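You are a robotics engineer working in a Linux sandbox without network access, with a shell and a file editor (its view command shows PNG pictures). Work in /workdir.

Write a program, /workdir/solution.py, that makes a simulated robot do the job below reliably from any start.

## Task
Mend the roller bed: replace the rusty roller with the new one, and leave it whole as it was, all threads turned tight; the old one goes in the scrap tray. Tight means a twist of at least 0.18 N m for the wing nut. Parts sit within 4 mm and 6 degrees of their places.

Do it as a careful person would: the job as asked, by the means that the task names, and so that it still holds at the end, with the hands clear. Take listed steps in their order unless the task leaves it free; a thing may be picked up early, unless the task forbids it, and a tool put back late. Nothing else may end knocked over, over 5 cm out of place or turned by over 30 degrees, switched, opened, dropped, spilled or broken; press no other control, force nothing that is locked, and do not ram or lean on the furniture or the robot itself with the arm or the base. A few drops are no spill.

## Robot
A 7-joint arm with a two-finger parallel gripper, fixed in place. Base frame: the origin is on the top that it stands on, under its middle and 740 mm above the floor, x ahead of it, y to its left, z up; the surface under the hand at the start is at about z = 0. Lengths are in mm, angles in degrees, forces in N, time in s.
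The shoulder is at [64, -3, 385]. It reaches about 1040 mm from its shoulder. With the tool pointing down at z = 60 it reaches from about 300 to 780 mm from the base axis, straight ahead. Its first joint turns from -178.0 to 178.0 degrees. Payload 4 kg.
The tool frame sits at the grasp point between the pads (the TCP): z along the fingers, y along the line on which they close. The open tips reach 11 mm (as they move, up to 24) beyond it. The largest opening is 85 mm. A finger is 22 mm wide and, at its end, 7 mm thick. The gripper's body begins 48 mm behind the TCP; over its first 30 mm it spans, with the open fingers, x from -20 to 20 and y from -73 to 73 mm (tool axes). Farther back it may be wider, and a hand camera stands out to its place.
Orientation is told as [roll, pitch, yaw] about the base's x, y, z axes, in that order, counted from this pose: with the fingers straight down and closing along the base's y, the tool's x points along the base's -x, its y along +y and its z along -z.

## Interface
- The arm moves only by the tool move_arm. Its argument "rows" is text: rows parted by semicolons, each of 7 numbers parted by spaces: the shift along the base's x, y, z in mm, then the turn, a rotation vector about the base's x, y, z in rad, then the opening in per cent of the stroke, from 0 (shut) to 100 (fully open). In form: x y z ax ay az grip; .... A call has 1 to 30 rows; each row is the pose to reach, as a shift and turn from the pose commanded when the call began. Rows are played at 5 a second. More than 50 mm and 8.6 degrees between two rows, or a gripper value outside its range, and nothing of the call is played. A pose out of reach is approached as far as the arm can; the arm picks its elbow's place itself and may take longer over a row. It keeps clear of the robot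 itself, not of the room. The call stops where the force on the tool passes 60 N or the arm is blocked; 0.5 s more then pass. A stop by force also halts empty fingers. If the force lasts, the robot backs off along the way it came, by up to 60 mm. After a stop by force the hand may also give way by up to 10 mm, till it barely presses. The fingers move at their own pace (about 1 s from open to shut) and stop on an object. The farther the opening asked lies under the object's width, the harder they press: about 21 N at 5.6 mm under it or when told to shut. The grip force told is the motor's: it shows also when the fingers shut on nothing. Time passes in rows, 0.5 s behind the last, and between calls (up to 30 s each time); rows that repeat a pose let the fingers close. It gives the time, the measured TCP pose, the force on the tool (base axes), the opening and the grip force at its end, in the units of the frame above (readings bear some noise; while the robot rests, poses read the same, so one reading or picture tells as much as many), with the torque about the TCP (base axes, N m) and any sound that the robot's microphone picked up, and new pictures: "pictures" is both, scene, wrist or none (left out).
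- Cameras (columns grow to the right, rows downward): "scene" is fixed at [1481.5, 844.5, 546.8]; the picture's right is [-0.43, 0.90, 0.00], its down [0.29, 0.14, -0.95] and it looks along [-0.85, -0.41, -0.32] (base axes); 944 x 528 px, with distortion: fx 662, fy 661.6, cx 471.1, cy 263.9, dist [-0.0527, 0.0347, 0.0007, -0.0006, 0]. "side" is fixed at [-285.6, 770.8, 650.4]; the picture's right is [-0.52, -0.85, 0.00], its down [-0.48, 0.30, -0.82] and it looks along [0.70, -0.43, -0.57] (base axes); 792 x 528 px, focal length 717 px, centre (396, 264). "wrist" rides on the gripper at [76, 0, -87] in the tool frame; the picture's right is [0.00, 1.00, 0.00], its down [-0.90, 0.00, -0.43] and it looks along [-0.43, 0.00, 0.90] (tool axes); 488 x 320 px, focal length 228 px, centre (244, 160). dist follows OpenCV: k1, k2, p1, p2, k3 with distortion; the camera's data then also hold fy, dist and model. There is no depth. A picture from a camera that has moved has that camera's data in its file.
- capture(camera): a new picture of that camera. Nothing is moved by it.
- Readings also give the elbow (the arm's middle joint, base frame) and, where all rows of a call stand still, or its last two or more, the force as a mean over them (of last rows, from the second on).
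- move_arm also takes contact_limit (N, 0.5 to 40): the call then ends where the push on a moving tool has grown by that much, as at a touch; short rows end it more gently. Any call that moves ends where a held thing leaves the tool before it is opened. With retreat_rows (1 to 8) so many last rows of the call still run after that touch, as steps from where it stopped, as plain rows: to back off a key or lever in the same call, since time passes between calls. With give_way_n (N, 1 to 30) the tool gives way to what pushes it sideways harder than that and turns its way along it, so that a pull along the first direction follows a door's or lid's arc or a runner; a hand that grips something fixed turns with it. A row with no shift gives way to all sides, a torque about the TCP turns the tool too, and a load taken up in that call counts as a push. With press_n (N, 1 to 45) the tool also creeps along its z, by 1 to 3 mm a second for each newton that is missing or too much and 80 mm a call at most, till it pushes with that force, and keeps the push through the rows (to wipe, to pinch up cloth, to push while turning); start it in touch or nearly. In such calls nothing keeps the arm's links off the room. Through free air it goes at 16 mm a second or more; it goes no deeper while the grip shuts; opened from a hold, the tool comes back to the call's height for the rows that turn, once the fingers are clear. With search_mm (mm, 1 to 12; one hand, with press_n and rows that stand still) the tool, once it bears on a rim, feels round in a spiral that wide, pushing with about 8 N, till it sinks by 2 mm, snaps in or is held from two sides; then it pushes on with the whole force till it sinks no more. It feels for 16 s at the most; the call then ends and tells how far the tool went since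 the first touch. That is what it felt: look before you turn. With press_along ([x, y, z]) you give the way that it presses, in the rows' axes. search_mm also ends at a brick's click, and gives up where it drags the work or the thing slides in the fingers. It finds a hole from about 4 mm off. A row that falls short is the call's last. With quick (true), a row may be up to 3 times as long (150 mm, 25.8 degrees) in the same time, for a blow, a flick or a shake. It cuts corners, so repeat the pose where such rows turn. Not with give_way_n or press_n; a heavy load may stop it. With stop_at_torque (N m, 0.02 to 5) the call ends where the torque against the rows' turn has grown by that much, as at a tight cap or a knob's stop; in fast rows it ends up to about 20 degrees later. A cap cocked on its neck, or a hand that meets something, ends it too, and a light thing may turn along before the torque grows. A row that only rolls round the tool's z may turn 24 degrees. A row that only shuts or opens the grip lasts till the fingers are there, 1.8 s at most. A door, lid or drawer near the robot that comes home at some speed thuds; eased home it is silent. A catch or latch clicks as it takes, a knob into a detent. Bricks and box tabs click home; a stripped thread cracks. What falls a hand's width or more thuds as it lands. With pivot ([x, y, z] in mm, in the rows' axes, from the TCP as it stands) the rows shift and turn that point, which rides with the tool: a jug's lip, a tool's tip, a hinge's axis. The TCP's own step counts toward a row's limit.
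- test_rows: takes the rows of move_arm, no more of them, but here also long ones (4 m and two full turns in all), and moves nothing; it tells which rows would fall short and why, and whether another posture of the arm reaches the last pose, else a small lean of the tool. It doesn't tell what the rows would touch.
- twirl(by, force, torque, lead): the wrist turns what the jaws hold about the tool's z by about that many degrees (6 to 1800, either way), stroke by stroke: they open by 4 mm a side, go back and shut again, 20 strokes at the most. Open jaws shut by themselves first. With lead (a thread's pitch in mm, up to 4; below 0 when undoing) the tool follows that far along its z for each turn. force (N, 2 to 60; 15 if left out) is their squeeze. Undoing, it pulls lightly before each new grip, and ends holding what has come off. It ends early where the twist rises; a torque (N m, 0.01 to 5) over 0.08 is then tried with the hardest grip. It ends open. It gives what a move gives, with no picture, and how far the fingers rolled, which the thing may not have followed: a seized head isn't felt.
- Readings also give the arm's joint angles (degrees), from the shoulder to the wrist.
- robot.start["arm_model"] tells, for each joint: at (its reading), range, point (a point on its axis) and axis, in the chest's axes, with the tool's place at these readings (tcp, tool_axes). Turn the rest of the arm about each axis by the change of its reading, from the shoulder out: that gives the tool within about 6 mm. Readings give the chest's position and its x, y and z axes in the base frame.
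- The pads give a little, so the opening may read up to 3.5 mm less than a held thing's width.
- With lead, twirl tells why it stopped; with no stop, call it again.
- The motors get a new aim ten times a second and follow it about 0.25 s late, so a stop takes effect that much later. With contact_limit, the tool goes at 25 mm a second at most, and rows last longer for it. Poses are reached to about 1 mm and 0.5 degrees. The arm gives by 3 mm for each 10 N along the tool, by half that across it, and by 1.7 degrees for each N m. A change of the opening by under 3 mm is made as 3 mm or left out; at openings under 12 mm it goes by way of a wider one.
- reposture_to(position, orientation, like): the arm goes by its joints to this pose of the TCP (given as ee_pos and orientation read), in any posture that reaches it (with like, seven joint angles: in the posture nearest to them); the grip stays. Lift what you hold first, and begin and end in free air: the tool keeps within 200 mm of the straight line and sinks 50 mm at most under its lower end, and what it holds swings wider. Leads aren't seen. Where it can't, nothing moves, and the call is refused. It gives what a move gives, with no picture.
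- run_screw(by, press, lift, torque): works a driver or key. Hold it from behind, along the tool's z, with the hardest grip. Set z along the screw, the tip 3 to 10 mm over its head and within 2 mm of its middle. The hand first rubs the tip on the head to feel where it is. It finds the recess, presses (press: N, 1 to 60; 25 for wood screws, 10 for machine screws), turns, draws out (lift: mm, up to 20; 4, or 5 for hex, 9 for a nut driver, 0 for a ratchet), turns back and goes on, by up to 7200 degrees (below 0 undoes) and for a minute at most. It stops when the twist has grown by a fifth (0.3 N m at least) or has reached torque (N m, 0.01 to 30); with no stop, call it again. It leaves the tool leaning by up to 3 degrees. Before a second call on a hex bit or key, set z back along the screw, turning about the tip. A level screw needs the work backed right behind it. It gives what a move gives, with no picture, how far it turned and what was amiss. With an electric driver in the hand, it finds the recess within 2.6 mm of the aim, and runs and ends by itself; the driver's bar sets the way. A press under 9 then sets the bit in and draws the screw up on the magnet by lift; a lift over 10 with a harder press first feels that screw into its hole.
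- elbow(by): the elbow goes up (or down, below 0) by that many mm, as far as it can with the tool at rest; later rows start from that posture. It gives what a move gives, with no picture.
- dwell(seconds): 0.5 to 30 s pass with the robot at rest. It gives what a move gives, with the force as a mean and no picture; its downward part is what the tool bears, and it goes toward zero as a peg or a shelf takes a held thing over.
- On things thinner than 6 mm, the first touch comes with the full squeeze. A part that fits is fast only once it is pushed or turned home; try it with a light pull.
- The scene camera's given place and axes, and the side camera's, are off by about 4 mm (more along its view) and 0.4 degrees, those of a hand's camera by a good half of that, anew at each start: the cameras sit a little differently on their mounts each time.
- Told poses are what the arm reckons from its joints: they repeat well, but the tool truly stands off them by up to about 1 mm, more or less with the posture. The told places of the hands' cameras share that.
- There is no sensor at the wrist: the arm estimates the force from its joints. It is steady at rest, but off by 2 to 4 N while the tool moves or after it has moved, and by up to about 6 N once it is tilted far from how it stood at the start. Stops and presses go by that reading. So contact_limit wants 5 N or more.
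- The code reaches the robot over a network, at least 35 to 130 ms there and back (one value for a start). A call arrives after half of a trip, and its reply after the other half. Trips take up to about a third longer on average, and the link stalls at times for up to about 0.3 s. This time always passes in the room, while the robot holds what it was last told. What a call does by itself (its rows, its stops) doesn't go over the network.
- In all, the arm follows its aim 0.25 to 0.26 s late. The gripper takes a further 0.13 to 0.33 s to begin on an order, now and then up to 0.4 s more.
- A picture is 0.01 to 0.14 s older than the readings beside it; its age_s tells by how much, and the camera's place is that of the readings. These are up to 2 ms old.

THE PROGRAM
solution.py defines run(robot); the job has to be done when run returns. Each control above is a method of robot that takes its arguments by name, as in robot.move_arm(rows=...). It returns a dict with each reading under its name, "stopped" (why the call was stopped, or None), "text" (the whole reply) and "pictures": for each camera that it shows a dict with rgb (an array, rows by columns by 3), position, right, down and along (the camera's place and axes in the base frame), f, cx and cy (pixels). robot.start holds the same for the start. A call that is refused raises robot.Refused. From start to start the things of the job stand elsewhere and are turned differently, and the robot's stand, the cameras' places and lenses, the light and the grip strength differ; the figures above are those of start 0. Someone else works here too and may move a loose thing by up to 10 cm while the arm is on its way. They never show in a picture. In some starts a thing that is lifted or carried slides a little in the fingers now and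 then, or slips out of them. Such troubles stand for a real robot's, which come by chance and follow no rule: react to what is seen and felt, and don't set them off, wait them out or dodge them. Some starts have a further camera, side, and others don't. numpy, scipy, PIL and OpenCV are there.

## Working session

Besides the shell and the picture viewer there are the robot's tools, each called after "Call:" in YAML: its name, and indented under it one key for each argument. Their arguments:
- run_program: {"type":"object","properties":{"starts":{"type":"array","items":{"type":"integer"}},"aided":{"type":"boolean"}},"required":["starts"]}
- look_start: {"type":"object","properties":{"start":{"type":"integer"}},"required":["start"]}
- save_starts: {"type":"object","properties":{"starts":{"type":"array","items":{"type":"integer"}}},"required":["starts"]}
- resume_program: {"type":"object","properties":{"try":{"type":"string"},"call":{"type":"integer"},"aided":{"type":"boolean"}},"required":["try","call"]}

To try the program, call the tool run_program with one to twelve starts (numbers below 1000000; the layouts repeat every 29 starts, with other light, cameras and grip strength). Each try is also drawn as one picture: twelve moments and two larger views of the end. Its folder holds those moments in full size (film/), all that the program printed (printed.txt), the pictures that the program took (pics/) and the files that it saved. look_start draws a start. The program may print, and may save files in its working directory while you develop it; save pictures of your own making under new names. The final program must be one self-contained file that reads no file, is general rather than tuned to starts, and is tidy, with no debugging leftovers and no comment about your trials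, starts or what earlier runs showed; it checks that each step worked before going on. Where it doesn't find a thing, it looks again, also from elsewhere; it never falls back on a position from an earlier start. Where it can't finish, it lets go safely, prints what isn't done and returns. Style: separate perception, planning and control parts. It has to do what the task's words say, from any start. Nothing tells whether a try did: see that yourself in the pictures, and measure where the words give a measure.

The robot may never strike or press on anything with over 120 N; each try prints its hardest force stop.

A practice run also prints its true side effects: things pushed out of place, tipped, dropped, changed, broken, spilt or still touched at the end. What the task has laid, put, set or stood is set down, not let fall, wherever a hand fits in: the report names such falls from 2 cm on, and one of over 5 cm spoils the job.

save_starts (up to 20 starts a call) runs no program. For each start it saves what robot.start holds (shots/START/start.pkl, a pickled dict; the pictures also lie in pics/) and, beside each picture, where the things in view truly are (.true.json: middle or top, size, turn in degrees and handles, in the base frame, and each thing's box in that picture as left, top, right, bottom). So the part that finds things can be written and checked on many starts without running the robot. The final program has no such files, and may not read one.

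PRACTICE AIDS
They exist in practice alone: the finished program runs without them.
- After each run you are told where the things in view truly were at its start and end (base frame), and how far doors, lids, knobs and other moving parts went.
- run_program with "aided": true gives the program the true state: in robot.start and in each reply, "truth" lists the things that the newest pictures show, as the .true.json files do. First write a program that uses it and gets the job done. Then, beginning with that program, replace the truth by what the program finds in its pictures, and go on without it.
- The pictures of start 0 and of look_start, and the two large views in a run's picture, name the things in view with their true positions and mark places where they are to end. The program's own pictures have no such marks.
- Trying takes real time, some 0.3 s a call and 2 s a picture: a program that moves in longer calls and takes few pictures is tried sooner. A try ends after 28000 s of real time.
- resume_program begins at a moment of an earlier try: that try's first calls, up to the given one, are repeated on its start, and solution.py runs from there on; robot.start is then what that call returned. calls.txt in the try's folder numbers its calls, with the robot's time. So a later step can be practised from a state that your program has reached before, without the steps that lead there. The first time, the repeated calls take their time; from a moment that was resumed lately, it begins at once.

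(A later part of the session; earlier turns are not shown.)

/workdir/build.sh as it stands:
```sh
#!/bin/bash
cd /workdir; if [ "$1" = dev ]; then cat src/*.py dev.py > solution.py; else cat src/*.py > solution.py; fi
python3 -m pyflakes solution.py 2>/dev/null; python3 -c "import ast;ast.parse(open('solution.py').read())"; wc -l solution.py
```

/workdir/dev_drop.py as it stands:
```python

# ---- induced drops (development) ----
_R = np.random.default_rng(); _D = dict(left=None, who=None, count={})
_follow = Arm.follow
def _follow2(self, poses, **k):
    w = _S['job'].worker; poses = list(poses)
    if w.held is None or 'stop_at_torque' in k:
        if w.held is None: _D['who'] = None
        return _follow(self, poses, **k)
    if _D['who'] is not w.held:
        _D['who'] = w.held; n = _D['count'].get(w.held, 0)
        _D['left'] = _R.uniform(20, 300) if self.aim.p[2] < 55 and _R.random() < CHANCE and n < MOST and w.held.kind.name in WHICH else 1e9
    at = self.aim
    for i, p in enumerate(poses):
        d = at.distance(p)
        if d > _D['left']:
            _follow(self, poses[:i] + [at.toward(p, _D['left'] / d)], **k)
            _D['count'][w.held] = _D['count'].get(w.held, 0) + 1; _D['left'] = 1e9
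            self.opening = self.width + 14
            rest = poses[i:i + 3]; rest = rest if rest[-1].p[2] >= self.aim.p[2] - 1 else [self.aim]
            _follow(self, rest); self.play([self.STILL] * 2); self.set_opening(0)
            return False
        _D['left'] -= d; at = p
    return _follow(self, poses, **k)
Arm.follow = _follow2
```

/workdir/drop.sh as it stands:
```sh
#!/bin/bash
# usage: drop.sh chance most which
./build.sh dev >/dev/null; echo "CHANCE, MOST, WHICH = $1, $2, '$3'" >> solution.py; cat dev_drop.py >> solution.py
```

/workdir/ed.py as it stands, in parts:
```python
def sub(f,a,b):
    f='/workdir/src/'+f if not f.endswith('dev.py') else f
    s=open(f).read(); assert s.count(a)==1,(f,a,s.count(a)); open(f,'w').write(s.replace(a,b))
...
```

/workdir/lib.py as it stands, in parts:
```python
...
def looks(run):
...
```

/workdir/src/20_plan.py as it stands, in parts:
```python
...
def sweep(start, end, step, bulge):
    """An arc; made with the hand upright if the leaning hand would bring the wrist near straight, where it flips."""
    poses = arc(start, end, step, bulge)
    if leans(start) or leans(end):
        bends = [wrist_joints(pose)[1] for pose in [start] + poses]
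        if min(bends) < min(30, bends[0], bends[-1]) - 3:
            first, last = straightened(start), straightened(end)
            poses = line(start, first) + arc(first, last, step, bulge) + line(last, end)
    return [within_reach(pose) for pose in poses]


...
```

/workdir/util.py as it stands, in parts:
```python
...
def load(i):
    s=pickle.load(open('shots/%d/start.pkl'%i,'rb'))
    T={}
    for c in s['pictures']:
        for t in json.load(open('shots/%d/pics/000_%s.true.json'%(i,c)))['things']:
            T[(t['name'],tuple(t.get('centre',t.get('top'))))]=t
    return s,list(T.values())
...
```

```bash
cd /workdir && grep "SHORT #25" runs/047_start118/log.txt | cut -c150-700; awk '$1>="#245" && $1<="#252" && length($1)==4' runs/047_start118/all.txt | cut -c1-230; awk '$1>="#270" && $1<="#288" && length($1)==4' runs/047_start118/all.txt | cut -c1-230; python3 - <<'E'
import pickle
L=pickle.load(open('/workdir/runs/047_start118/looks.pkl','rb'))
last=None
for l in L:
    t=[t['centre'] for t in l['truth'] if t['name']=='leaflet']
    if t and t!=last: print(l['n'],t); last=t
E
```

```text
.7, -0.1] | wrist_torque: [0.1, 0.18, 0.09] | gripper_width: 28.1 | grip_force: 28.8 | joint angles: [-42.6, 62.8, 2.5, 19.7, -3.0, 118.3, -37.5] | elbow: [331.8, -257.2, 577.1] | out of reach, approached as far as the arm can: row 1 (row 1: joint 6 at its end (1 is at the shoulder); short by 10.0 mm and 6.0 degrees) | joints allow a turn about
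.6, -0.6] | wrist_torque: [0.05, 0.13, 0.03] | gripper_width: 28.1 | grip_force: 29.0 | joint angles: [-41.7, 58.8, 7.2, 23.3, -6.6, 117.5, -36.2] | elbow: [325.9, -243.9, 602.2] | out of reach, approached as far as the arm can: row 2 (row 2: joint 6 at its end (1 is at the shoulder); short by 22.0 mm and 1.0 degrees) | joints allow a turn abou
#245 t469.6 [ 539.8 -394.2  113.8][-178.5   20.4  -94.5] aim [ 540.5 -394.1  113.9][-178.5   20.3  -94.4] F [1.2, -0.3, -2.5] T [0.18, 0.02, 0.0] w 28.1 [-41.  70.  21.  45. -35.  83. -35.] 
#246 t470.8 [ 540.  -394.3  129.6][-178.5   20.4  -94.5] aim [ 540.5 -394.1  113.9][-178.5   20.3  -94.4] F [0.9, 0.2, -1.4] T [0.1, 0.11, 0.01] w 28.1 [-41.  69.  21.  44. -35.  85. -35.] 
#247 t478.4 [ 539.6 -394.4  243.3][-178.6   20.4  -94.5] aim [ 540.5 -394.1  128.9][-178.5   20.3  -94.4] F [0.9, 1.1, -1.0] T [-0.07, 0.07, 0.02] w 28.1 [-41.  62.  21.  37. -33.  97. -40.] 
#248 t479.6 [ 540.2 -394.5  328.6][-178.6   20.4  -94.6] aim [ 540.3 -394.2  243.2][-178.5   20.4  -94.4] F [0.5, 0.4, -3.1] T [0.06, 0.04, 0.05] w 28.1 [-44.  62.  20.  22. -34. 111. -47.] 
#249 t481.4 [ 486.  -388.7  328.3][167.7  16.9 -82.5] aim [ 540.4 -394.2  328.9][-178.5   20.4  -94.4] F [2.4, -0.7, -0.6] T [0.1, 0.3, 0.12] w 28.1 [-43.  63.   2.  20.  -3. 118. -38.] 
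#250 t482.2 [ 485.7 -388.6  328.8][167.6  16.8 -82.5] aim [ 486.9 -388.5  328.8][167.4  17.  -82.4] F [1.7, -0.7, -0.1] T [0.1, 0.18, 0.09] w 28.1 [-43.  63.   2.  20.  -3. 118. -38.] 
#251 t483.9 [ 480.2 -384.   353.4][168.6  15.8 -82.2] aim [ 485.7 -388.6  328.8][167.6  16.8 -82.5] F [1.3, -0.6, -0.6] T [0.05, 0.13, 0.03] w 28.1 [-42.  59.   7.  23.  -7. 118. -36.] 
#252 t489.7 [ 587.5 -452.3  354.1][179.8  10.1  74.8] aim [ 480.2 -384.   353.4][168.6  15.8 -82.2] F [1.1, 0.9, -0.4] T [-0.01, 0.21, -0.17] w 28.1 [-38.  60.  -7.  18.  16.  98. 112.] 
#270 t517.0 [ 603.  -464.    76.1][-179.9    0.  -105.1] aim [ 603.1 -464.3   76.5][-180.     0.  -105.2] F [1.1, -0.2, -1.9] T [0.07, 0.08, -0.09] w 28.1 [-39.  78.  10.  28. -10.  74. -62.] 
#271 t518.2 [ 603.7 -464.    91.3][-179.9   -0.1 -105.1] aim [ 603.1 -464.3   76.5][-180.     0.  -105.2] F [1.7, -1.5, -2.1] T [0.21, 0.25, -0.06] w 28.1 [-38.  77.  10.  28. -10.  75. -62.] 
#272 t526.3 [ 602.3 -463.3  210.8][-179.9    0.  -105.1] aim [ 603.1 -464.3   91.5][-180.     0.  -105.2] F [1.7, 0.5, -0.2] T [-0.13, 0.15, 0.01] w 28.1 [-39.  71.  10.  19. -10.  90. -63.] 
#273 t528.0 [ 577.3 -442.   331.5][-179.9    0.  -105.1] aim [ 602.7 -463.9  211.4][-180.     0.  -105.2] F [1.2, 0.2, -2.3] T [0.0, 0.05, -0.1] w 28.1 [-39.  62.  10.  18.  -9. 101. -63.] 
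#274 t529.4 [ 517.7 -436.2  331.2][167.2   0.2 -90.5] aim [ 577.2 -442.1  331.5][-180.     0.  -105.2] F [0.5, 0.3, -1.8] T [0.04, 0.08, 0.09] w 28.1 [-38.  63.  13.  16.  -3. 111. -46.] 
#275 t530.8 [ 481.1 -453.1  332.1][154.6   0.1 -75.5] aim [ 517.3 -436.7  331.5][167.4   0.  -90.4] F [1.7, -1.5, -1.0] T [0.19, 0.24, -0.14] w 28.1 [-35.  65.  18.  16.   6. 113. -29.] 
#276 t532.2 [ 471.5 -490.   331.7][142.2   0.3 -61.2] aim [ 480.4 -453.1  331.6][154.7   0.  -75.6] F [1.3, 0.2, -1.0] T [0.01, 0.27, -0.07] w 28.1 [-32.  68.  23.  16.  16. 110. -14.] 
#277 t533.6 [ 483.1 -533.5  332.2][129.6  -0.1 -46.3] aim [ 471.9 -489.7  331.6][142.2   0.1 -61. ] F [0.5, 0.1, -0.5] T [0.05, 0.25, -0.1] w 28.1 [-26.  67.  28.  28.  25.  94.  -7.] 
#278 t534.8 [ 460.1 -542.1  331.4][120.   -0.2 -35.2] aim [ 483.1 -533.1  331.6][129.6   0.  -46.2] F [0.2, 1.2, -0.6] T [-0.02, 0.07, -0.09] w 28.1 [-17.  59.  32.  57.  35.  71. -13.] 
#279 t536.2 [ 459.7 -542.7  218.6][119.9  -0.  -34.9] aim [ 459.8 -542.7  331.5][120.1  -0.  -35.1] F [-1.0, 0.2, 0.3] T [0.1, -0.1, -0.01] w 28.1 [-17.  69.  32.  60.  34.  64. -22.] 
#280 t537.5 [ 459.9 -543.3  105.6][119.9  -0.1 -34.8] aim [ 459.8 -542.8  218.6][120.1   0.  -35.1] F [-1.3, 1.1, -0.5] T [-0.07, 0.02, -0.08] w 28.1 [-18.  80.  32.  56.  33.  60. -28.] 
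#281 t538.5 [ 459.8 -542.9   76.6][120.4   0.  -35.1] aim [ 459.8 -542.9  105.6][120.1   0.  -35.1] F [-1.0, 0.5, -0.4] T [0.13, 0.02, -0.07] w 28.1 [-18.  83.  31.  54.  32.  60. -29.] 
#282 t541.0 [ 460.5 -543.4   32.8][119.9   0.  -35.1] aim [ 459.8 -542.8   77.2][120.2   0.  -35.1] F [-2.1, 2.6, 6.4] T [-0.03, 0.15, 0.19] w 28.1 [-19.  89.  31.  49.  31.  61. -31.] 
#283 t543.0 [ 460.4 -543.7   33.4][119.8   0.  -35.1] aim [ 459.8 -542.8   28.3][120.1   0.  -35.1] F [-2.2, 1.5, 3.2] T [-0.1, 0.08, 0.19] w 34.4 [-19.  89.  31.  49.  31.  61. -31.] 
#284 t544.7 [ 474.6 -521.6   31. ][119.7   0.  -35.1] aim [ 459.8 -542.8   28.3][120.1   0.  -35.1] F [-1.3, -2.0, 5.4] T [0.01, -0.03, -0.08] w 34.4 [-17.  89.  31.  48.  31.  63. -32.] 
#285 t547.1 [ 474.9 -521.6   75.3][119.9   0.  -35.1] aim [ 474.7 -521.6   30.3][120.1   0.  -35.1] F [-1.4, 1.2, 0.9] T [-0.11, 0.07, 0.0] w 34.7 [-16.  84.  31.  53.  31.  63. -30.] 
#286 t548.6 [ 474.5 -521.5   75.3][120.1   0.3 -35.1] aim [ 474.7 -521.6   75.3][120.1   0.  -35.1] F [-0.7, 1.2, 0.6] T [-0.14, 0.13, -0.05] w 85.1 [-16.  84.  31.  53.  31.  63. -30.] 
#287 t550.1 [ 474.7 -521.6  192.6][120.3   0.4 -35.1] aim [ 474.7 -521.6   75.3][120.1   0.  -35.1] F [-0.4, 0.4, 1.8] T [0.04, 0.08, -0.16] w 85.1 [-15.  71.  32.  58.  32.  66. -23.] 
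#288 t551.2 [ 474.7 -521.2  279.4][120.3   0.3 -35.1] aim [ 474.7 -521.6  192.3][120.1   0.1 -35.1] F [-1.0, 1.0, 0.6] T [-0.11, 0.21, 0.13] w 85.1 [-15.  64.  32.  58.  33.  70. -17.] 
5 [[327.0, -231.0, 133.0]]
229 [[324.0, -231.0, 133.0]]
```

```bash
cd /workdir && cat > /tmp/e.py <<'E'
from ed import *
sub('20_plan.py','''    """An arc; made with the hand upright if the leaning hand would bring the wrist near straight, where it flips."""''','''    """An arc; made with the hand upright if leaning would bend the wrist to its end, or near straight, where it flips."""''')
sub('20_plan.py','''        if min(bends) < min(30, bends[0], bends[-1]) - 3:''','''        if min(bends) < min(30, bends[0], bends[-1]) - 3 or max(bends) > max(110, bends[0], bends[-1]) + 3:''')
E
PYTHONPATH=. python3 /tmp/e.py; sed -i 's/self.aim.p\[2\] < 55 and/self.aim.p[2] < 200 and/' dev_drop.py; ./drop.sh 0.3 1 "wing nut side guide bridge new roller rusty roller"
```

```text
(no output)
```

Call:
run_program:
  starts: [127,128,129,130,131,132,133,134]
  aided: true

```text
start 127: the program ran to its end; ended at 1397 s after 782 calls; force stops 0; side effects: none; picture: runs/048_start127/film.png
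truly, at the start (base frame, mm): roller middle [307.0, 335.0, 47.0], turned 45.0 degrees; roller middle [352.0, 380.0, 47.0], turned 45.0 degrees; new roller middle [196.0, 253.0, 27.0], turned 45.0 degrees; roller middle [443.0, 471.0, 47.0], turned 45.0 degrees; side guide middle [442.0, 336.0, 68.0], turned 45.0 degrees; side guide middle [308.0, 470.0, 68.0], turned 45.0 degrees; gauge bridge middle [375.0, 403.0, 97.0], turned 45.0 degrees; wing nut middle [442.0, 336.0, 123.0], turned 45.0 degrees; wing nut middle [307.0, 470.0, 123.0], turned 45.0 degrees; rusty roller middle [397.0, 426.0, 47.0], turned 45.0 degrees; bed scrap top [590.0, 699.0, 4.0], turned 26.0 degrees; leaflet middle [57.0, 528.0, 133.0], turned 50.0 degrees
truly, at the end (base frame, mm): roller middle [307.0, 335.0, 47.0], turned 45.0 degrees; roller middle [353.0, 381.0, 47.0], turned 45.0 degrees; new roller middle [399.0, 425.0, 47.0], turned 45.0 degrees; roller middle [442.0, 470.0, 47.0], turned 45.0 degrees; side guide middle [442.0, 337.0, 68.0], turned 45.0 degrees; side guide middle [308.0, 470.0, 68.0], turned 45.0 degrees; gauge bridge middle [375.0, 403.0, 97.0], turned 45.0 degrees; wing nut middle [442.0, 336.0, 123.0], turned -108.0 degrees; wing nut middle [307.0, 470.0, 123.0], turned 110.0 degrees; rusty roller middle [596.0, 701.0, 23.0], turned 25.0 degrees; bed scrap top [590.0, 699.0, 4.0], turned 26.0 degrees; leaflet middle [57.0, 528.0, 133.0], turned 50.0 degrees; scrap tray middle [590.0, 699.0, 20.0], turned 26.0 degrees
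The roller bed is mended.
DROP wing nut is  #99 z156; back #99; locate wing nut #101; DROP wing nut is  #191 z136; back #191; locate wing nut #193; stand_up wing nut #202; get_free wing nut #202; back #216; locate wing nut #218; stand_up wing nut #227; locate wing nut #271; DROP bridge is no #339 z165; back #339; locate bridge #341; DROP new roller i #446 z175; back #446; locate new roller #448; DROP side guide i #515 z166; back #515; locate side guide #517; back #660; locate wing nut #661; get_free wing nut #670; back #684; locate wing nut #686; back #780 calls 783 t 1396.7

start 128: the program ran to its end; ended at 1155 s after 629 calls; force stops 0; side effects: none; picture: runs/048_start128/film.png
truly, at the start (base frame, mm): roller middle [454.0, 70.0, 47.0], turned 0.0 degrees; roller middle [518.0, 70.0, 47.0], turned 0.0 degrees; new roller middle [374.0, 157.0, 19.0], turned 15.0 degrees; roller middle [646.0, 70.0, 47.0], turned 0.0 degrees; side guide middle [550.0, -25.0, 68.0], turned 0.0 degrees; side guide middle [550.0, 165.0, 68.0], turned 0.0 degrees; gauge bridge middle [550.0, 70.0, 97.0], turned 0.0 degrees; wing nut middle [550.0, -25.0, 123.0], turned 0.0 degrees; wing nut middle [550.0, 165.0, 123.0], turned 0.0 degrees; rusty roller middle [582.0, 70.0, 47.0], turned 0.0 degrees; bed scrap top [795.0, 95.0, 4.0], turned -1.0 degrees
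truly, at the end (base frame, mm): roller middle [453.0, 70.0, 47.0], turned 0.0 degrees; roller middle [518.0, 70.0, 47.0], turned 0.0 degrees; new roller middle [582.0, 69.0, 47.0], turned 180.0 degrees; roller middle [647.0, 71.0, 47.0], turned -180.0 degrees; side guide middle [551.0, -25.0, 68.0], turned 0.0 degrees; side guide middle [551.0, 165.0, 68.0], turned 0.0 degrees; gauge bridge middle [551.0, 71.0, 97.0], turned 0.0 degrees; wing nut middle [550.0, -25.0, 123.0], turned 47.0 degrees; wing nut middle [550.0, 165.0, 123.0], turned 68.0 degrees; rusty roller middle [794.0, 94.0, 23.0], turned 179.0 degrees; bed scrap top [796.0, 95.0, 4.0], turned -1.0 degrees; leaflet middle [635.0, 392.0, 133.0], turned 7.0 degrees; scrap tray middle [796.0, 95.0, 20.0], turned -1.0 degrees
The roller bed is mended.
DROP side guide i #255 z163; back #255; locate side guide #257; DROP rusty roller #304 z112; back #304; locate rusty roller #306; DROP new roller i #354 z165; back #354; locate new roller #356; back #627 calls 630 t 1154.9

start 129: the program ran to its end; ended at 1093 s after 615 calls; force stops 0; side effects: none; picture: runs/048_start129/film.png
truly, at the start (base frame, mm): roller middle [229.0, -342.0, 47.0], turned -45.0 degrees; roller middle [274.0, -387.0, 47.0], turned -45.0 degrees; new roller middle [147.0, -232.0, 27.0], turned -45.0 degrees; roller middle [365.0, -478.0, 47.0], turned -45.0 degrees; side guide middle [230.0, -477.0, 68.0], turned -45.0 degrees; side guide middle [364.0, -343.0, 68.0], turned -45.0 degrees; gauge bridge middle [297.0, -410.0, 97.0], turned -45.0 degrees; wing nut middle [230.0, -477.0, 123.0], turned -45.0 degrees; wing nut middle [364.0, -343.0, 123.0], turned -45.0 degrees; rusty roller middle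 [320.0, -433.0, 47.0], turned -45.0 degrees; bed scrap top [565.0, -712.0, 4.0], turned -13.0 degrees; leaflet middle [488.0, -144.0, 133.0], turned -30.0 degrees
truly, at the end (base frame, mm): roller middle [229.0, -342.0, 47.0], turned -45.0 degrees; roller middle [274.0, -387.0, 47.0], turned -45.0 degrees; new roller middle [320.0, -433.0, 47.0], turned 135.0 degrees; roller middle [365.0, -479.0, 47.0], turned -45.0 degrees; side guide middle [230.0, -478.0, 68.0], turned -45.0 degrees; side guide middle [365.0, -343.0, 68.0], turned -45.0 degrees; gauge bridge middle [298.0, -411.0, 97.0], turned -45.0 degrees; wing nut middle [230.0, -477.0, 123.0], turned 130.0 degrees; wing nut middle [364.0, -343.0, 123.0], turned -9.0 degrees; rusty roller middle [578.0, -708.0, 23.0], turned 166.0 degrees; bed scrap top [565.0, -712.0, 4.0], turned -13.0 degrees; leaflet middle [488.0, -144.0, 133.0], turned -30.0 degrees
The roller bed is mended.
DROP side guide i #304 z166; back #304; locate side guide #306; DROP side guide i #351 z167; back #351; locate side guide #353; DROP wing nut is  #419 z164; back #419; locate wing nut #421; back #613 calls 616 t 1093.0

start 130: the program ran to its end; ended at 1437 s after 817 calls; force stops 0; side effects: none; picture: runs/048_start130/film.png
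truly, at the start (base frame, mm): roller middle [236.0, 335.0, 47.0], turned 45.0 degrees; roller middle [281.0, 380.0, 47.0], turned 45.0 degrees; new roller middle [125.0, 253.0, 27.0], turned 45.0 degrees; roller middle [372.0, 471.0, 47.0], turned 45.0 degrees; side guide middle [371.0, 336.0, 68.0], turned 45.0 degrees; side guide middle [237.0, 470.0, 68.0], turned 45.0 degrees; gauge bridge middle [304.0, 403.0, 97.0], turned 45.0 degrees; wing nut middle [371.0, 336.0, 123.0], turned 45.0 degrees; wing nut middle [237.0, 470.0, 123.0], turned 45.0 degrees; rusty roller middle [327.0, 426.0, 47.0], turned 45.0 degrees; bed scrap top [496.0, 731.0, 4.0], turned 72.0 degrees; leaflet middle [-3.0, 588.0, 133.0], turned 47.0 degrees
truly, at the end (base frame, mm): roller middle [236.0, 335.0, 47.0], turned 45.0 degrees; roller middle [281.0, 380.0, 47.0], turned 45.0 degrees; new roller middle [327.0, 426.0, 47.0], turned 45.0 degrees; roller middle [372.0, 471.0, 47.0], turned 45.0 degrees; side guide middle [372.0, 337.0, 68.0], turned 45.0 degrees; side guide middle [237.0, 471.0, 68.0], turned 45.0 degrees; gauge bridge middle [304.0, 404.0, 97.0], turned -135.0 degrees; wing nut middle [359.0, 253.0, 11.0], turned 141.0 degrees; wing nut middle [264.0, 686.0, 11.0], turned 122.0 degrees; rusty roller middle [503.0, 755.0, 23.0], turned 72.0 degrees; bed scrap top [496.0, 731.0, 4.0], turned 72.0 degrees; leaflet middle [-7.0, 595.0, 133.0], turned 45.0 degrees
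Stopped: the bridge is not where it should be. Not done: put back the bridge; turn a wing nut on and tight; turn a wing nut on and tight.
DROP rusty roller #266 z117; back #266; locate rusty roller #268; DROP new roller i #312 z158; back #312; locate new roller #314; DROP bridge is no #408 z169; back #408; locate bridge #410; back #488; locate bridge #489; back #505; locate bridge #506; back #522; locate bridge #523; back #539; locate bridge #540; back #556; locate bridge #557; back #640; back #663; locate bridge #664; get_free bridge #681; back #689; locate bridge #690; back #746; locate bridge #747; back #763; locate bridge #764; back #780; locate bridge #781; back #797; locate bridge #798; back #814; back #815 calls 818 t 1436.5

start 131: the program ran to its end; ended at 1139 s after 575 calls; force stops 0; side effects: bed scrap is still touched; picture: runs/048_start131/film.png
truly, at the start (base frame, mm): roller middle [201.0, 300.0, 47.0], turned 45.0 degrees; roller middle [246.0, 345.0, 47.0], turned 45.0 degrees; new roller middle [66.0, 435.0, 19.0], turned -23.0 degrees; roller middle [336.0, 436.0, 47.0], turned 45.0 degrees; side guide middle [336.0, 301.0, 68.0], turned 45.0 degrees; side guide middle [201.0, 435.0, 68.0], turned 45.0 degrees; gauge bridge middle [269.0, 368.0, 97.0], turned 45.0 degrees; wing nut middle [336.0, 301.0, 123.0], turned 45.0 degrees; wing nut middle [201.0, 435.0, 123.0], turned 45.0 degrees; rusty roller middle [291.0, 390.0, 47.0], turned 45.0 degrees; bed scrap top [414.0, 637.0, 4.0], turned 28.0 degrees; leaflet middle [35.0, 671.0, 133.0], turned 45.0 degrees
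truly, at the end (base frame, mm): roller middle [201.0, 300.0, 47.0], turned 45.0 degrees; roller middle [246.0, 345.0, 47.0], turned 45.0 degrees; new roller middle [12.0, 458.0, 19.0], turned 151.0 degrees; roller middle [337.0, 436.0, 47.0], turned 45.0 degrees; side guide middle [598.0, 609.0, 14.0], turned 75.0 degrees; side guide middle [178.0, 567.0, 14.0], turned 70.0 degrees; gauge bridge middle [-99.0, 306.0, 15.0], turned 90.0 degrees; wing nut middle [324.0, 216.0, 11.0], turned 138.0 degrees; wing nut middle [125.0, 576.0, 11.0], turned 45.0 degrees; rusty roller middle [-114.0, 404.0, 19.0], turned 116.0 degrees; bed scrap top [41.0, 328.0, 61.0], turned 144.0 degrees; scrap tray middle [36.0, 336.0, 74.0], turned 144.0 degrees; leaflet middle [35.0, 672.0, 133.0], turned 45.0 degrees
Stopped: the scrap tray is nowhere to be seen. Not done: lay the rusty roller in the scrap tray; fit the new roller; put back a side guide; put back a side guide; put back the bridge; turn a wing nut on and tight; turn a wing nut on and tight.
DROP wing nut is  #108 z34; back #108; locate wing nut #110; DROP wing nut is  #207 z165; back #207; locate wing nut #209; DROP wing nut is  #233 z75; back #233; locate wing nut #235; back #248; locate wing nut #249; DROP side guide i #318 z163; back #318; locate side guide #320; DROP rusty roller #360 z112; back #360; locate rusty roller #362; back #378; locate rusty roller #379; back #395; locate rusty roller #396; back #412; locate rusty roller #413; back #429; locate rusty roller #430; back #446; locate rusty roller #447; back #464; locate rusty roller #466; locate scrap tray #489; DROP rusty roller #505 z311; back #505; locate rusty roller #507; locate scrap tray #536; back #572 calls 576 t 1138.8

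start 132: the program ran to its end; ended at 1302 s after 739 calls; force stops 0; side effects: none; picture: runs/048_start132/film.png
truly, at the start (base frame, mm): roller middle [655.0, -117.0, 47.0], turned 135.0 degrees; roller middle [610.0, -72.0, 47.0], turned 135.0 degrees; new roller middle [737.0, -228.0, 27.0], turned 135.0 degrees; roller middle [519.0, 19.0, 47.0], turned 135.0 degrees; side guide middle [654.0, 18.0, 68.0], turned 135.0 degrees; side guide middle [520.0, -116.0, 68.0], turned 135.0 degrees; gauge bridge middle [587.0, -49.0, 97.0], turned 135.0 degrees; wing nut middle [654.0, 18.0, 123.0], turned 135.0 degrees; wing nut middle [520.0, -116.0, 123.0], turned 135.0 degrees; rusty roller middle [564.0, -27.0, 47.0], turned 135.0 degrees; bed scrap top [340.0, 127.0, 4.0], turned 124.0 degrees; leaflet middle [432.0, -290.0, 133.0], turned 144.0 degrees
truly, at the end (base frame, mm): roller middle [655.0, -117.0, 47.0], turned 135.0 degrees; roller middle [610.0, -72.0, 47.0], turned 135.0 degrees; new roller middle [565.0, -26.0, 47.0], turned 135.0 degrees; roller middle [520.0, 18.0, 47.0], turned 135.0 degrees; side guide middle [655.0, 18.0, 68.0], turned 135.0 degrees; side guide middle [520.0, -115.0, 68.0], turned 135.0 degrees; gauge bridge middle [587.0, -49.0, 97.0], turned 135.0 degrees; wing nut middle [654.0, 18.0, 123.0], turned 49.0 degrees; wing nut middle [520.0, -116.0, 123.0], turned -157.0 degrees; rusty roller middle [341.0, 126.0, 23.0], turned 124.0 degrees; bed scrap top [340.0, 127.0, 4.0], turned 124.0 degrees; leaflet middle [433.0, -291.0, 133.0], turned 144.0 degrees; scrap tray middle [340.0, 127.0, 20.0], turned 124.0 degrees
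The roller bed is mended.
DROP wing nut is  #188 z85; back #188; locate wing nut #190; DROP side guide i #265 z165; back #265; locate side guide #267; DROP wing nut is  #449 z166; back #449; back #458; locate wing nut #460; stand_up wing nut #469; get_free wing nut #469; back #485; locate wing nut #487; stand_up wing nut #497; stand_up wing nut #517; locate wing nut #551; back #737 calls 740 t 1301.5

start 133: the program ran to its end; ended at 1373 s after 777 calls; force stops 0; side effects: none; picture: runs/048_start133/film.png
truly, at the start (base frame, mm): roller middle [330.0, 404.0, 47.0], turned 90.0 degrees; roller middle [330.0, 468.0, 47.0], turned 90.0 degrees; new roller middle [310.0, 267.0, 27.0], turned 90.0 degrees; roller middle [330.0, 596.0, 47.0], turned 90.0 degrees; side guide middle [425.0, 500.0, 68.0], turned 90.0 degrees; side guide middle [235.0, 500.0, 68.0], turned 90.0 degrees; gauge bridge middle [330.0, 500.0, 97.0], turned 90.0 degrees; wing nut middle [425.0, 500.0, 123.0], turned 90.0 degrees; wing nut middle [235.0, 500.0, 123.0], turned 90.0 degrees; rusty roller middle [330.0, 532.0, 47.0], turned 90.0 degrees; bed scrap top [174.0, 823.0, 4.0], turned 86.0 degrees
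truly, at the end (base frame, mm): roller middle [330.0, 404.0, 47.0], turned 90.0 degrees; roller middle [330.0, 468.0, 47.0], turned 90.0 degrees; new roller middle [331.0, 532.0, 47.0], turned 90.0 degrees; roller middle [330.0, 596.0, 47.0], turned 90.0 degrees; side guide middle [426.0, 501.0, 68.0], turned 90.0 degrees; side guide middle [235.0, 501.0, 68.0], turned 90.0 degrees; gauge bridge middle [331.0, 500.0, 97.0], turned 90.0 degrees; wing nut middle [425.0, 500.0, 123.0], turned -103.0 degrees; wing nut middle [235.0, 500.0, 123.0], turned 110.0 degrees; rusty roller middle [173.0, 806.0, 23.0], turned -93.0 degrees; bed scrap top [174.0, 823.0, 4.0], turned 86.0 degrees; leaflet middle [-2.0, 454.0, 133.0], turned 93.0 degrees; scrap tray middle [174.0, 823.0, 20.0], turned 86.0 degrees
The roller bed is mended.
DROP wing nut is  #99 z74; back #99; locate wing nut #101; DROP wing nut is  #191 z164; back #191; locate wing nut #193; stand_up wing nut #206; stand_up wing nut #234; back #251; REPOSTURE #261; stand_up wing nut #262; locate wing nut #310; REPOSTURE #327; DROP side guide i #390 z129; back #390; locate side guide #392; back #438; locate rusty roller #439; DROP side guide i #506 z166; back #506; locate side guide #508; DROP bridge is no #557 z168; back #557; locate bridge #559; back #774 calls 777 t 1373.3

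start 134: the program ran to its end; ended at 1113 s after 627 calls; force stops 0; side effects: none; picture: runs/048_start134/film.png
truly, at the start (base frame, mm): roller middle [655.0, -188.0, 47.0], turned 135.0 degrees; roller middle [610.0, -143.0, 47.0], turned 135.0 degrees; new roller middle [737.0, -298.0, 27.0], turned 135.0 degrees; roller middle [519.0, -52.0, 47.0], turned 135.0 degrees; side guide middle [654.0, -53.0, 68.0], turned 135.0 degrees; side guide middle [520.0, -187.0, 68.0], turned 135.0 degrees; gauge bridge middle [587.0, -120.0, 97.0], turned 135.0 degrees; wing nut middle [654.0, -53.0, 123.0], turned 135.0 degrees; wing nut middle [520.0, -187.0, 123.0], turned 135.0 degrees; rusty roller middle [564.0, -97.0, 47.0], turned 135.0 degrees; bed scrap top [345.0, 140.0, 4.0], turned 117.0 degrees; leaflet middle [357.0, -326.0, 133.0], turned 128.0 degrees
truly, at the end (base frame, mm): roller middle [654.0, -187.0, 47.0], turned 135.0 degrees; roller middle [609.0, -142.0, 47.0], turned 135.0 degrees; new roller middle [565.0, -98.0, 47.0], turned -45.0 degrees; roller middle [519.0, -52.0, 47.0], turned 135.0 degrees; side guide middle [655.0, -53.0, 68.0], turned 135.0 degrees; side guide middle [520.0, -187.0, 68.0], turned 135.0 degrees; gauge bridge middle [586.0, -120.0, 97.0], turned 135.0 degrees; wing nut middle [654.0, -53.0, 123.0], turned -138.0 degrees; wing nut middle [520.0, -187.0, 123.0], turned 7.0 degrees; rusty roller middle [347.0, 139.0, 23.0], turned 117.0 degrees; bed scrap top [345.0, 140.0, 4.0], turned 117.0 degrees; leaflet middle [357.0, -326.0, 133.0], turned 128.0 degrees; scrap tray middle [345.0, 140.0, 20.0], turned 117.0 degrees
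The roller bed is mended.
DROP rusty roller #260 z112; back #260; locate rusty roller #262; DROP new roller i #309 z154; back #309; locate new roller #311; DROP side guide i #357 z168; back #357; locate side guide #359; back #379; back #625 calls 628 t 1113.0
```

```bash
cd /workdir; n=$(grep -n "locate bridge #410" runs/048_start130/log.txt | cut -d: -f1); sed -n "$((n)),$((n+75))p" runs/048_start130/log.txt | cut -c1-150
```

```text
> locate bridge #410
  =  [ 59.7 375.3   0.2][   0.     0.  -131.9] ERR [-1.3  1.3  0.2] yaw 0.1 tilt 180
> fit bridge #423
  > take bridge #423
    still_there #427 True q0.82 [ 60.  374.5  -0.1][   0.    0. -132.] ERR [-1.   0.5 -0.1] yaw 0.0 tilt 180
    still_there #430 True q0.66 [ 58.7 375.7  -0.1][   0.     0.  -133.2] ERR [-2.3  1.7 -0.1] yaw -1.2 tilt 180
    inspect #432 True q0.81 [-11.6  -0.7  44.4][  11.4    0.2 -179.6] ERR [  1.2   3.2 -12.6] yaw 0.1 tilt 180
    > lift  #432
      inspect #434 True q0.83 [-11.7  -0.4  44.5][  11.3    0.1 -179.5] ERR [  1.3   3.1 -12.6] yaw 0.2 tilt 180
  > insert  #434
    inspect #437 True q0.78 [-11.3   0.   46.8][  13.5    0.1 -179.4] ERR [  0.8  -0.3 -15.4] yaw -0.0 tilt 173
    #439 t817 [316.4 390.9 157.8] F [-0.9, 0.7, -1.1] Tz 0.06 w 32.0 stopped in row 2: the force on the tool changed by as much as was asked; the comm
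    inspect #440 False q0.65 [-11.3   0.   46.8][  13.5    0.1 -179.4] ERR [  1.4  -0.3 -12.5] yaw -0.1 tilt 180
    inspect #442 False q0.65 [-11.3   0.   46.8][  13.5    0.1 -179.4] ERR [  1.1  -0.6 -12.9] yaw -0.1 tilt 180
    #444 t824 [316.9 392.2 157.9] F [-0.7, 1.1, -1.7] Tz -0.02 w 32.0 stopped in row 1: the force on the tool changed by as much as was asked; the com
    inspect #445 False q0.65 [-11.3   0.   46.8][  13.5    0.1 -179.4] ERR [  0.8  -0.7 -12.7] yaw -0.1 tilt 180
    inspect #447 False q0.65 [-11.3   0.   46.8][  13.5    0.1 -179.4] ERR [  0.9  -1.  -12.9] yaw -0.1 tilt 180
    #449 t832 [316.2 393.4 157.9] F [-1.4, 0.5, -1.2] Tz -0.17 w 32.0 stopped in row 1: the force on the tool changed by as much as was asked; the com
    inspect #450 False q0.65 [-11.3   0.   46.8][  13.5    0.1 -179.4] ERR [  1.5  -0.7 -13.6] yaw -0.1 tilt 180
    inspect #452 False q0.65 [-11.3   0.   46.8][  13.5    0.1 -179.4] ERR [  1.4  -0.5 -12.8] yaw -0.1 tilt 180
    #454 t840 [317.4 391.  139.3] F [-0.7, 2.9, -2.5] Tz -0.11 w 32.0 stopped in row 2: the force on the tool changed by as much as was asked; the com
    inspect #455 False q0.65 [-11.3   0.   46.8][  13.5    0.1 -179.4] ERR [  0.6  -1.1 -12.8] yaw -0.1 tilt 180
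    inspect #457 False q0.65 [-11.3   0.   46.8][  13.5    0.1 -179.4] ERR [  1.6  -0.9 -13.2] yaw -0.1 tilt 180
    #459 t847 [317.3 390.9 139.7] F [0.4, 2.1, -2.6] Tz -0.08 w 32.0 stopped in row 1: the force on the tool changed by as much as was asked; the comm
    inspect #460 False q0.65 [-11.3   0.   46.8][  13.5    0.1 -179.4] ERR [  1.   -0.7 -12.8] yaw -0.1 tilt 180
    inspect #462 False q0.65 [-11.3   0.   46.8][  13.5    0.1 -179.4] ERR [  1.   -0.7 -13.6] yaw -0.1 tilt 180
    #464 t854 [317.9 391.9 139.8] F [0.4, -1.0, -2.2] Tz -0.06 w 32.0 stopped in row 1: the force on the tool changed by as much as was asked; the com
    inspect #465 False q0.54 [-11.3   0.   46.8][  13.5    0.1 -179.4] ERR [  1.1  -0.2 -12.8] yaw 0.0 tilt 180
    inspect #467 False q0.54 [-11.3   0.   46.8][  13.5    0.1 -179.4] ERR [  1.1  -0.6 -13.7] yaw 0.1 tilt 180
    #469 t860 [317.4 391.3 139.7] F [-0.8, 0.3, -3.2] Tz -0.19 w 32.0 stopped in row 1: the force on the tool changed by as much as was asked; the com
    inspect #470 False q0.57 [-11.3   0.   46.8][  13.5    0.1 -179.4] ERR [  1.3  -1.1 -12.9] yaw 0.6 tilt 179
    inspect #472 False q0.59 [-11.3   0.   46.8][  13.5    0.1 -179.4] ERR [  0.7  -0.9 -13.5] yaw 0.4 tilt 179
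    #474 t868 [317.6 391.3 140. ] F [-0.3, 1.3, -2.7] Tz -0.01 w 32.0 stopped in row 1: the force on the tool changed by as much as was asked; the com
    inspect #475 False q0.65 [-11.3   0.   46.8][  13.5    0.1 -179.4] ERR [  1.7  -1.  -13.5] yaw -0.4 tilt 180
    inspect #477 False q0.65 [-11.3   0.   46.8][  13.5    0.1 -179.4] ERR [  0.7  -0.7 -13.7] yaw -0.2 tilt 180
    #479 t875 [317.8 391.8 139.9] F [0.9, -0.7, -3.8] Tz -0.04 w 32.0 stopped in row 1: the force on the tool changed by as much as was asked; the com
    inspect #480 False q0.65 [-11.3   0.   46.8][  13.5    0.1 -179.4] ERR [  0.9  -0.4 -13.8] yaw 0.0 tilt 180
    inspect #482 False q0.64 [-11.3   0.   46.8][  13.5    0.1 -179.4] ERR [  1.   -0.7 -13.5] yaw -0.1 tilt 179
    inspect #485 False q0.63 [-11.3   0.   46.8][  13.5    0.1 -179.4] ERR [  1.   -0.2 -13.2] yaw 0.1 tilt 180
    > let_go  #485
    = None
  > see_again bridge #487
    = q0.57 [ 1.5 -0.2 -5.3][ 0.  -2.7 -0.1] ERR [-0.5  1.4 -5.2] yaw -0.0 tilt 180
  ! Lost('the bridge is not where it should be')
> back_off  #488
> locate bridge #489
  =  [298.7 410.7  62.9][ -2.4  -9.8 132.5] ERR [ -4.1   4.4 -19.4] yaw -2.5 tilt 180
> fit bridge #498
  > take bridge #498
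    still_there #502 True q0.84 [299.5 410.6  62.7][ -2.7  -9.7 134.2] ERR [ -3.3   4.3 -19.5] yaw -0.8 tilt 180
    still_there #505 False q0.51 [299.5 410.6  62.7][ -2.7  -9.7 134.2] ERR [ -3.3   4.3 -19.5] yaw -0.8 tilt 180
    ! Lost('the bridge is not where it should be')
  ! Lost('the bridge is not where it should be')
> back_off  #505
> locate bridge #506
  =  [308.4 401.5  65.5][ -1.8   8.1 137.4] ERR [  2.6  -1.4 -16.7] yaw 2.4 tilt 180
> fit bridge #515
  > take bridge #515
    still_there #519 True q0.87 [307.9 401.4  65.4][ -2.1   8.1 134.9] ERR [  2.   -1.5 -16.8] yaw -0.1 tilt 180
    still_there #522 False q0.54 [307.9 401.4  65.4][ -2.1   8.1 134.9] ERR [  2.   -1.5 -16.8] yaw -0.1 tilt 180
    ! Lost('the bridge is not where it should be')
  ! Lost('the bridge is not where it should be')
> back_off  #522
> locate bridge #523
  =  [308.8 401.8  65.4][ -2.6   8.5 137.5] ERR [  2.8  -1.3 -16.8] yaw 2.5 tilt 180
> fit bridge #532
  > take bridge #532
    still_there #536 True q0.85 [309.3 400.7  65.5][ -3.    8.3 134.9] ERR [  3.2  -2.3 -16.7] yaw -0.1 tilt 180
    still_there #539 False q0.54 [309.3 400.7  65.5][ -3.    8.3 134.9] ERR [  3.2  -2.3 -16.7] yaw -0.1 tilt 180
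    ! Lost('the bridge is not where it should be')
  ! Lost('the bridge is not where it should be')
> back_off  #539
> locate bridge #540
  =  [297.2 410.8  60.6][ -1.6 -11.3 132.3] ERR [ -5.1   4.3 -21.7] yaw -2.7 tilt 180
> fit bridge #549
  > take bridge #549
```

```bash
cd /workdir && n=$(grep -n "locate rusty roller #362" runs/048_start131/log.txt | cut -d: -f1); sed -n "$((n)),$((n+95))p" runs/048_start131/log.txt | grep -v "! Lost\|back_off\|> scrap\|> take" | cut -c1-150
```

```text
> locate rusty roller #362
  =  [378.6 521.8  17.7][ -0.   -0.3 122.4] ERR [-0.4  0.8 -1.3] yaw -0.6 tilt 152
    still_there #375 True q0.81 [379.3 522.2  16.3][ -0.   -1.1 122.6] ERR [ 0.3  1.2 -2.7] yaw -0.4 tilt 152
    still_there #378 False q0.55 [379.3 522.2  16.3][ -0.   -1.1 122.6] ERR [ 0.3  1.2 -2.7] yaw -0.4 tilt 152
> locate rusty roller #379
  =  [378.6 521.9  17.5][  0.   -0.1 122.3] ERR [-0.4  0.9 -1.5] yaw -0.7 tilt 152
    still_there #392 True q0.86 [378.3 521.1  17. ][  0.    0.5 122.5] ERR [-0.7  0.1 -2. ] yaw -0.5 tilt 152
    still_there #395 False q0.77 [378.3 521.1  17. ][  0.    0.5 122.5] ERR [ 2.3  2.1 -2. ] yaw -0.5 tilt 143
> locate rusty roller #396
  =  [375.7 519.9  17.6][  0.   -0.2 122.3] ERR [-0.3  0.9 -1.4] yaw -0.7 tilt 143
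    still_there #409 True q0.79 [376.5 520.2  16.7][ -0.   -0.9 122.5] ERR [ 0.5  1.2 -2.3] yaw -0.5 tilt 143
    still_there #412 False q0.74 [376.5 520.2  16.7][ -0.   -0.9 122.5] ERR [ 0.5  1.2 -2.3] yaw -0.5 tilt 143
> locate rusty roller #413
  =  [375.8 520.1  17.7][  0.    0.2 122.2] ERR [-0.2  1.1 -1.3] yaw -0.8 tilt 143
    still_there #426 True q0.71 [376.5 519.6  17.2][ -0.   -0.4 122.6] ERR [ 0.5  0.6 -1.8] yaw -0.4 tilt 143
    still_there #429 False q0.57 [376.5 519.6  17.2][ -0.   -0.4 122.6] ERR [ 0.5  0.6 -1.8] yaw -0.4 tilt 143
> locate rusty roller #430
  =  [375.9 519.9  17.4][  0.   -0.2 122.3] ERR [-0.1  0.9 -1.6] yaw -0.7 tilt 143
    still_there #443 True q0.82 [376.6 519.8  17. ][  3.   -0.4 122.4] ERR [ 0.6  0.8 -2. ] yaw -0.6 tilt 143
    still_there #446 False q0.56 [376.6 519.8  17. ][  3.   -0.4 122.4] ERR [ 0.6  0.8 -2. ] yaw -0.6 tilt 143
> locate rusty roller #447
  =  [375.7 520.   17.4][  0.   -0.4 122.3] ERR [-0.3  1.  -1.6] yaw -0.7 tilt 143
    still_there #460 True q0.84 [376.5 519.7  16.9][  3.   -0.3 122.2] ERR [ 0.5  0.7 -2.1] yaw -0.8 tilt 143
    still_there #463 True q0.70 [377.5 519.1  14.2][  3.   -0.6 122.5] ERR [ 1.5  0.1 -4.8] yaw -0.5 tilt 143
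> locate rusty roller #466
  =  [376.1 519.1  17.6][  0.   -0.2 120.3] ERR [-0.9  1.1 -1.4] yaw -0.7 tilt 142
    still_there #479 True q0.75 [377.2 519.6  16.7][ -0.   -0.7 120.3] ERR [ 0.2  1.6 -2.3] yaw -0.7 tilt 142
    still_there #482 True q0.72 [378.3 520.5  16.3][  0.   -0.7 119.3] ERR [ 1.3  2.5 -2.7] yaw -1.7 tilt 142
    inspect #484 True q0.73 [-28.8  -1.7  19.2][ -1.7   0.2 178.7] ERR [ 1.3  3.  -6.8] yaw -1.8 tilt 142
    > lift  #484
      inspect #486 True q0.68 [-33.2  -1.7  17.2][ -2.4   0.2 179.1] ERR [-1.3  6.7  0.2] yaw -8.5 tilt 143
  > lay_in_tray rusty roller #486
    > locate scrap tray #489
> locate rusty roller #507
  =  [198.9 232.6  51.6][  0.   26.1 170.4] ERR [-0.1 -0.4 -2.4] yaw 4.4 tilt 151
    still_there #525 True q0.82 [199.2 232.7  52.6][  5.9  26.3 170.1] ERR [ 0.2 -0.3 -1.4] yaw 4.1 tilt 151
    still_there #528 True q0.69 [198.4 232.4  52.8][  6.1  26.6 170.5] ERR [-0.6 -0.6 -1.2] yaw 4.5 tilt 151
    inspect #530 True q0.70 [-19.8  -0.6  13. ][ 0.1 22.  -0.3] ERR [ 0.9 -0.9 -5.1] yaw 4.4 tilt 151
    > lift  #530
      inspect #532 True q0.92 [-19.5   0.1  10.7][ 0.  21.  -0.6] ERR [ 0.4 -0.4 -2.1] yaw 3.9 tilt 151
  > lay_in_tray rusty roller #532
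    > locate scrap tray #536
      ! Trouble('the scrap tray is nowhere to be seen')
    ! Trouble('the scrap tray is nowhere to be seen')
  ! Trouble('the scrap tray is nowhere to be seen')
> park  #564
  ! Setback('the rusty roller has tilted in the fingers')
#572 t1134 [-93.4 396.6  55.5] F [-2.4, -2.2, -0.8] Tz 0.09 w 37.6 stopped in row 2: the force on the tool changed by as much as was asked; the comman
```

```bash
cd /workdir
cp -r src src_v4; cat dev_toss.py toss.sh; grep -h "locate bridge" -A1 runs/*/log.txt | grep -o "tilt [0-9]*" | sort | uniq -c;  grep -h "locate side guide" -A1 runs/*/log.txt | grep -o "tilt [0-9]*" | sort | uniq -c
```

```text
# ---- toss a part again and again (development) ----
_R = np.random.default_rng(); _steps = Job.steps
def _steps2(self):
    S = _steps(self); th = S[LAST][1]
    def toss(th):
        w, arm, world = self.worker, self.arm, self.world
        w.take(th, lambda hold: 0.0)
        edge, room, obs = world.bench.distance_map(world.bench.top), world.bench.room_map(world.boxes(th)), world.obstacles(th)
        for _ in range(20000):
            p = world.bed(_R.uniform((-400, -200, 0), (400, 200, 0)))
            if read(edge, world.bench.cells(p)) < 70 or read(room, world.bench.cells(p)) < 25: continue
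            up = Pose.flat(p[0], p[1], _R.uniform(0, 360)) @ w.hold.inverse()
            t = up.turned('x', _R.choice([-LEAN, LEAN]))
            body = hand_boxes(arm.width + 16) + moved(th.kind.boxes, w.hold)
            t = t.raised(4 - min(b.points()[:, 2].min() for b in moved(body, t)))
            if strain(t) + strain(t.raised(70)) + strain(up.raised(110)) < np.inf and Solids(body).gap(t, obs) > 3 and Solids(body).gap(t.raised(50), obs) > 10 and leaning_cost(world, t, obs) < 30 and (not th.kind.reach > 50 or Solids(th.kind.boxes).gap(up @ w.hold, Solids(world.boxes(th))) > 15): break
        else: raise Trouble('no toss place')
        w.travel(t); arm.set_opening(arm.width + 16); w.release(); arm.move(t.raised(70))
        th.lost = True; _S['ev'].append('TOSS')
    return S[:LAST + 1] + [('toss', th, toss)] * TIMES + [('end', th, lambda n: None)]
Job.steps = _steps2
#!/bin/bash
# usage: toss.sh last_step times lean
./build.sh dev >/dev/null; echo "LAST, TIMES, LEAN = $1, $2, $3" >> solution.py; cat dev_toss.py >> solution.py
     24 tilt 0
      1 tilt 1
     12 tilt 180
      2 tilt 90
     32 tilt 0
      1 tilt 117
      1 tilt 15
      1 tilt 17
      1 tilt 174
      3 tilt 180
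      1 tilt 19
      1 tilt 87
     10 tilt 90
```

```bash
cd /workdir && grep "locate bridge" -A1 runs/*/log.txt | grep "tilt 180" | cut -d/ -f2 | uniq -c; cat > t45.py <<'E'
from lib import *
L=looks('048_start130'); ns=[n for n in L if 410<n<431]; print(ns)
cv2.imwrite('v/a.png',np.vstack([np.hstack([cv2.imread(L[n]['file']) for n in ns[:3]]),np.hstack([cv2.imread(L[n]['file']) for n in (ns[-2],ns[-1],487)])]))
E
python3 t45.py
```

```text
     12 048_start130
[414, 421, 423, 427, 430]Traceback (most recent call last):
  File "/workdir/t45.py", line 3, in <module>
    cv2.imwrite('v/a.png',np.vstack([np.hstack([cv2.imread(L[n]['file']) for n in ns[:3]]),np.hstack([cv2.imread(L[n]['file']) for n in (ns[-2],ns[-1],487)])]))
                                                                                                                 ~^^^
KeyError: 487
```

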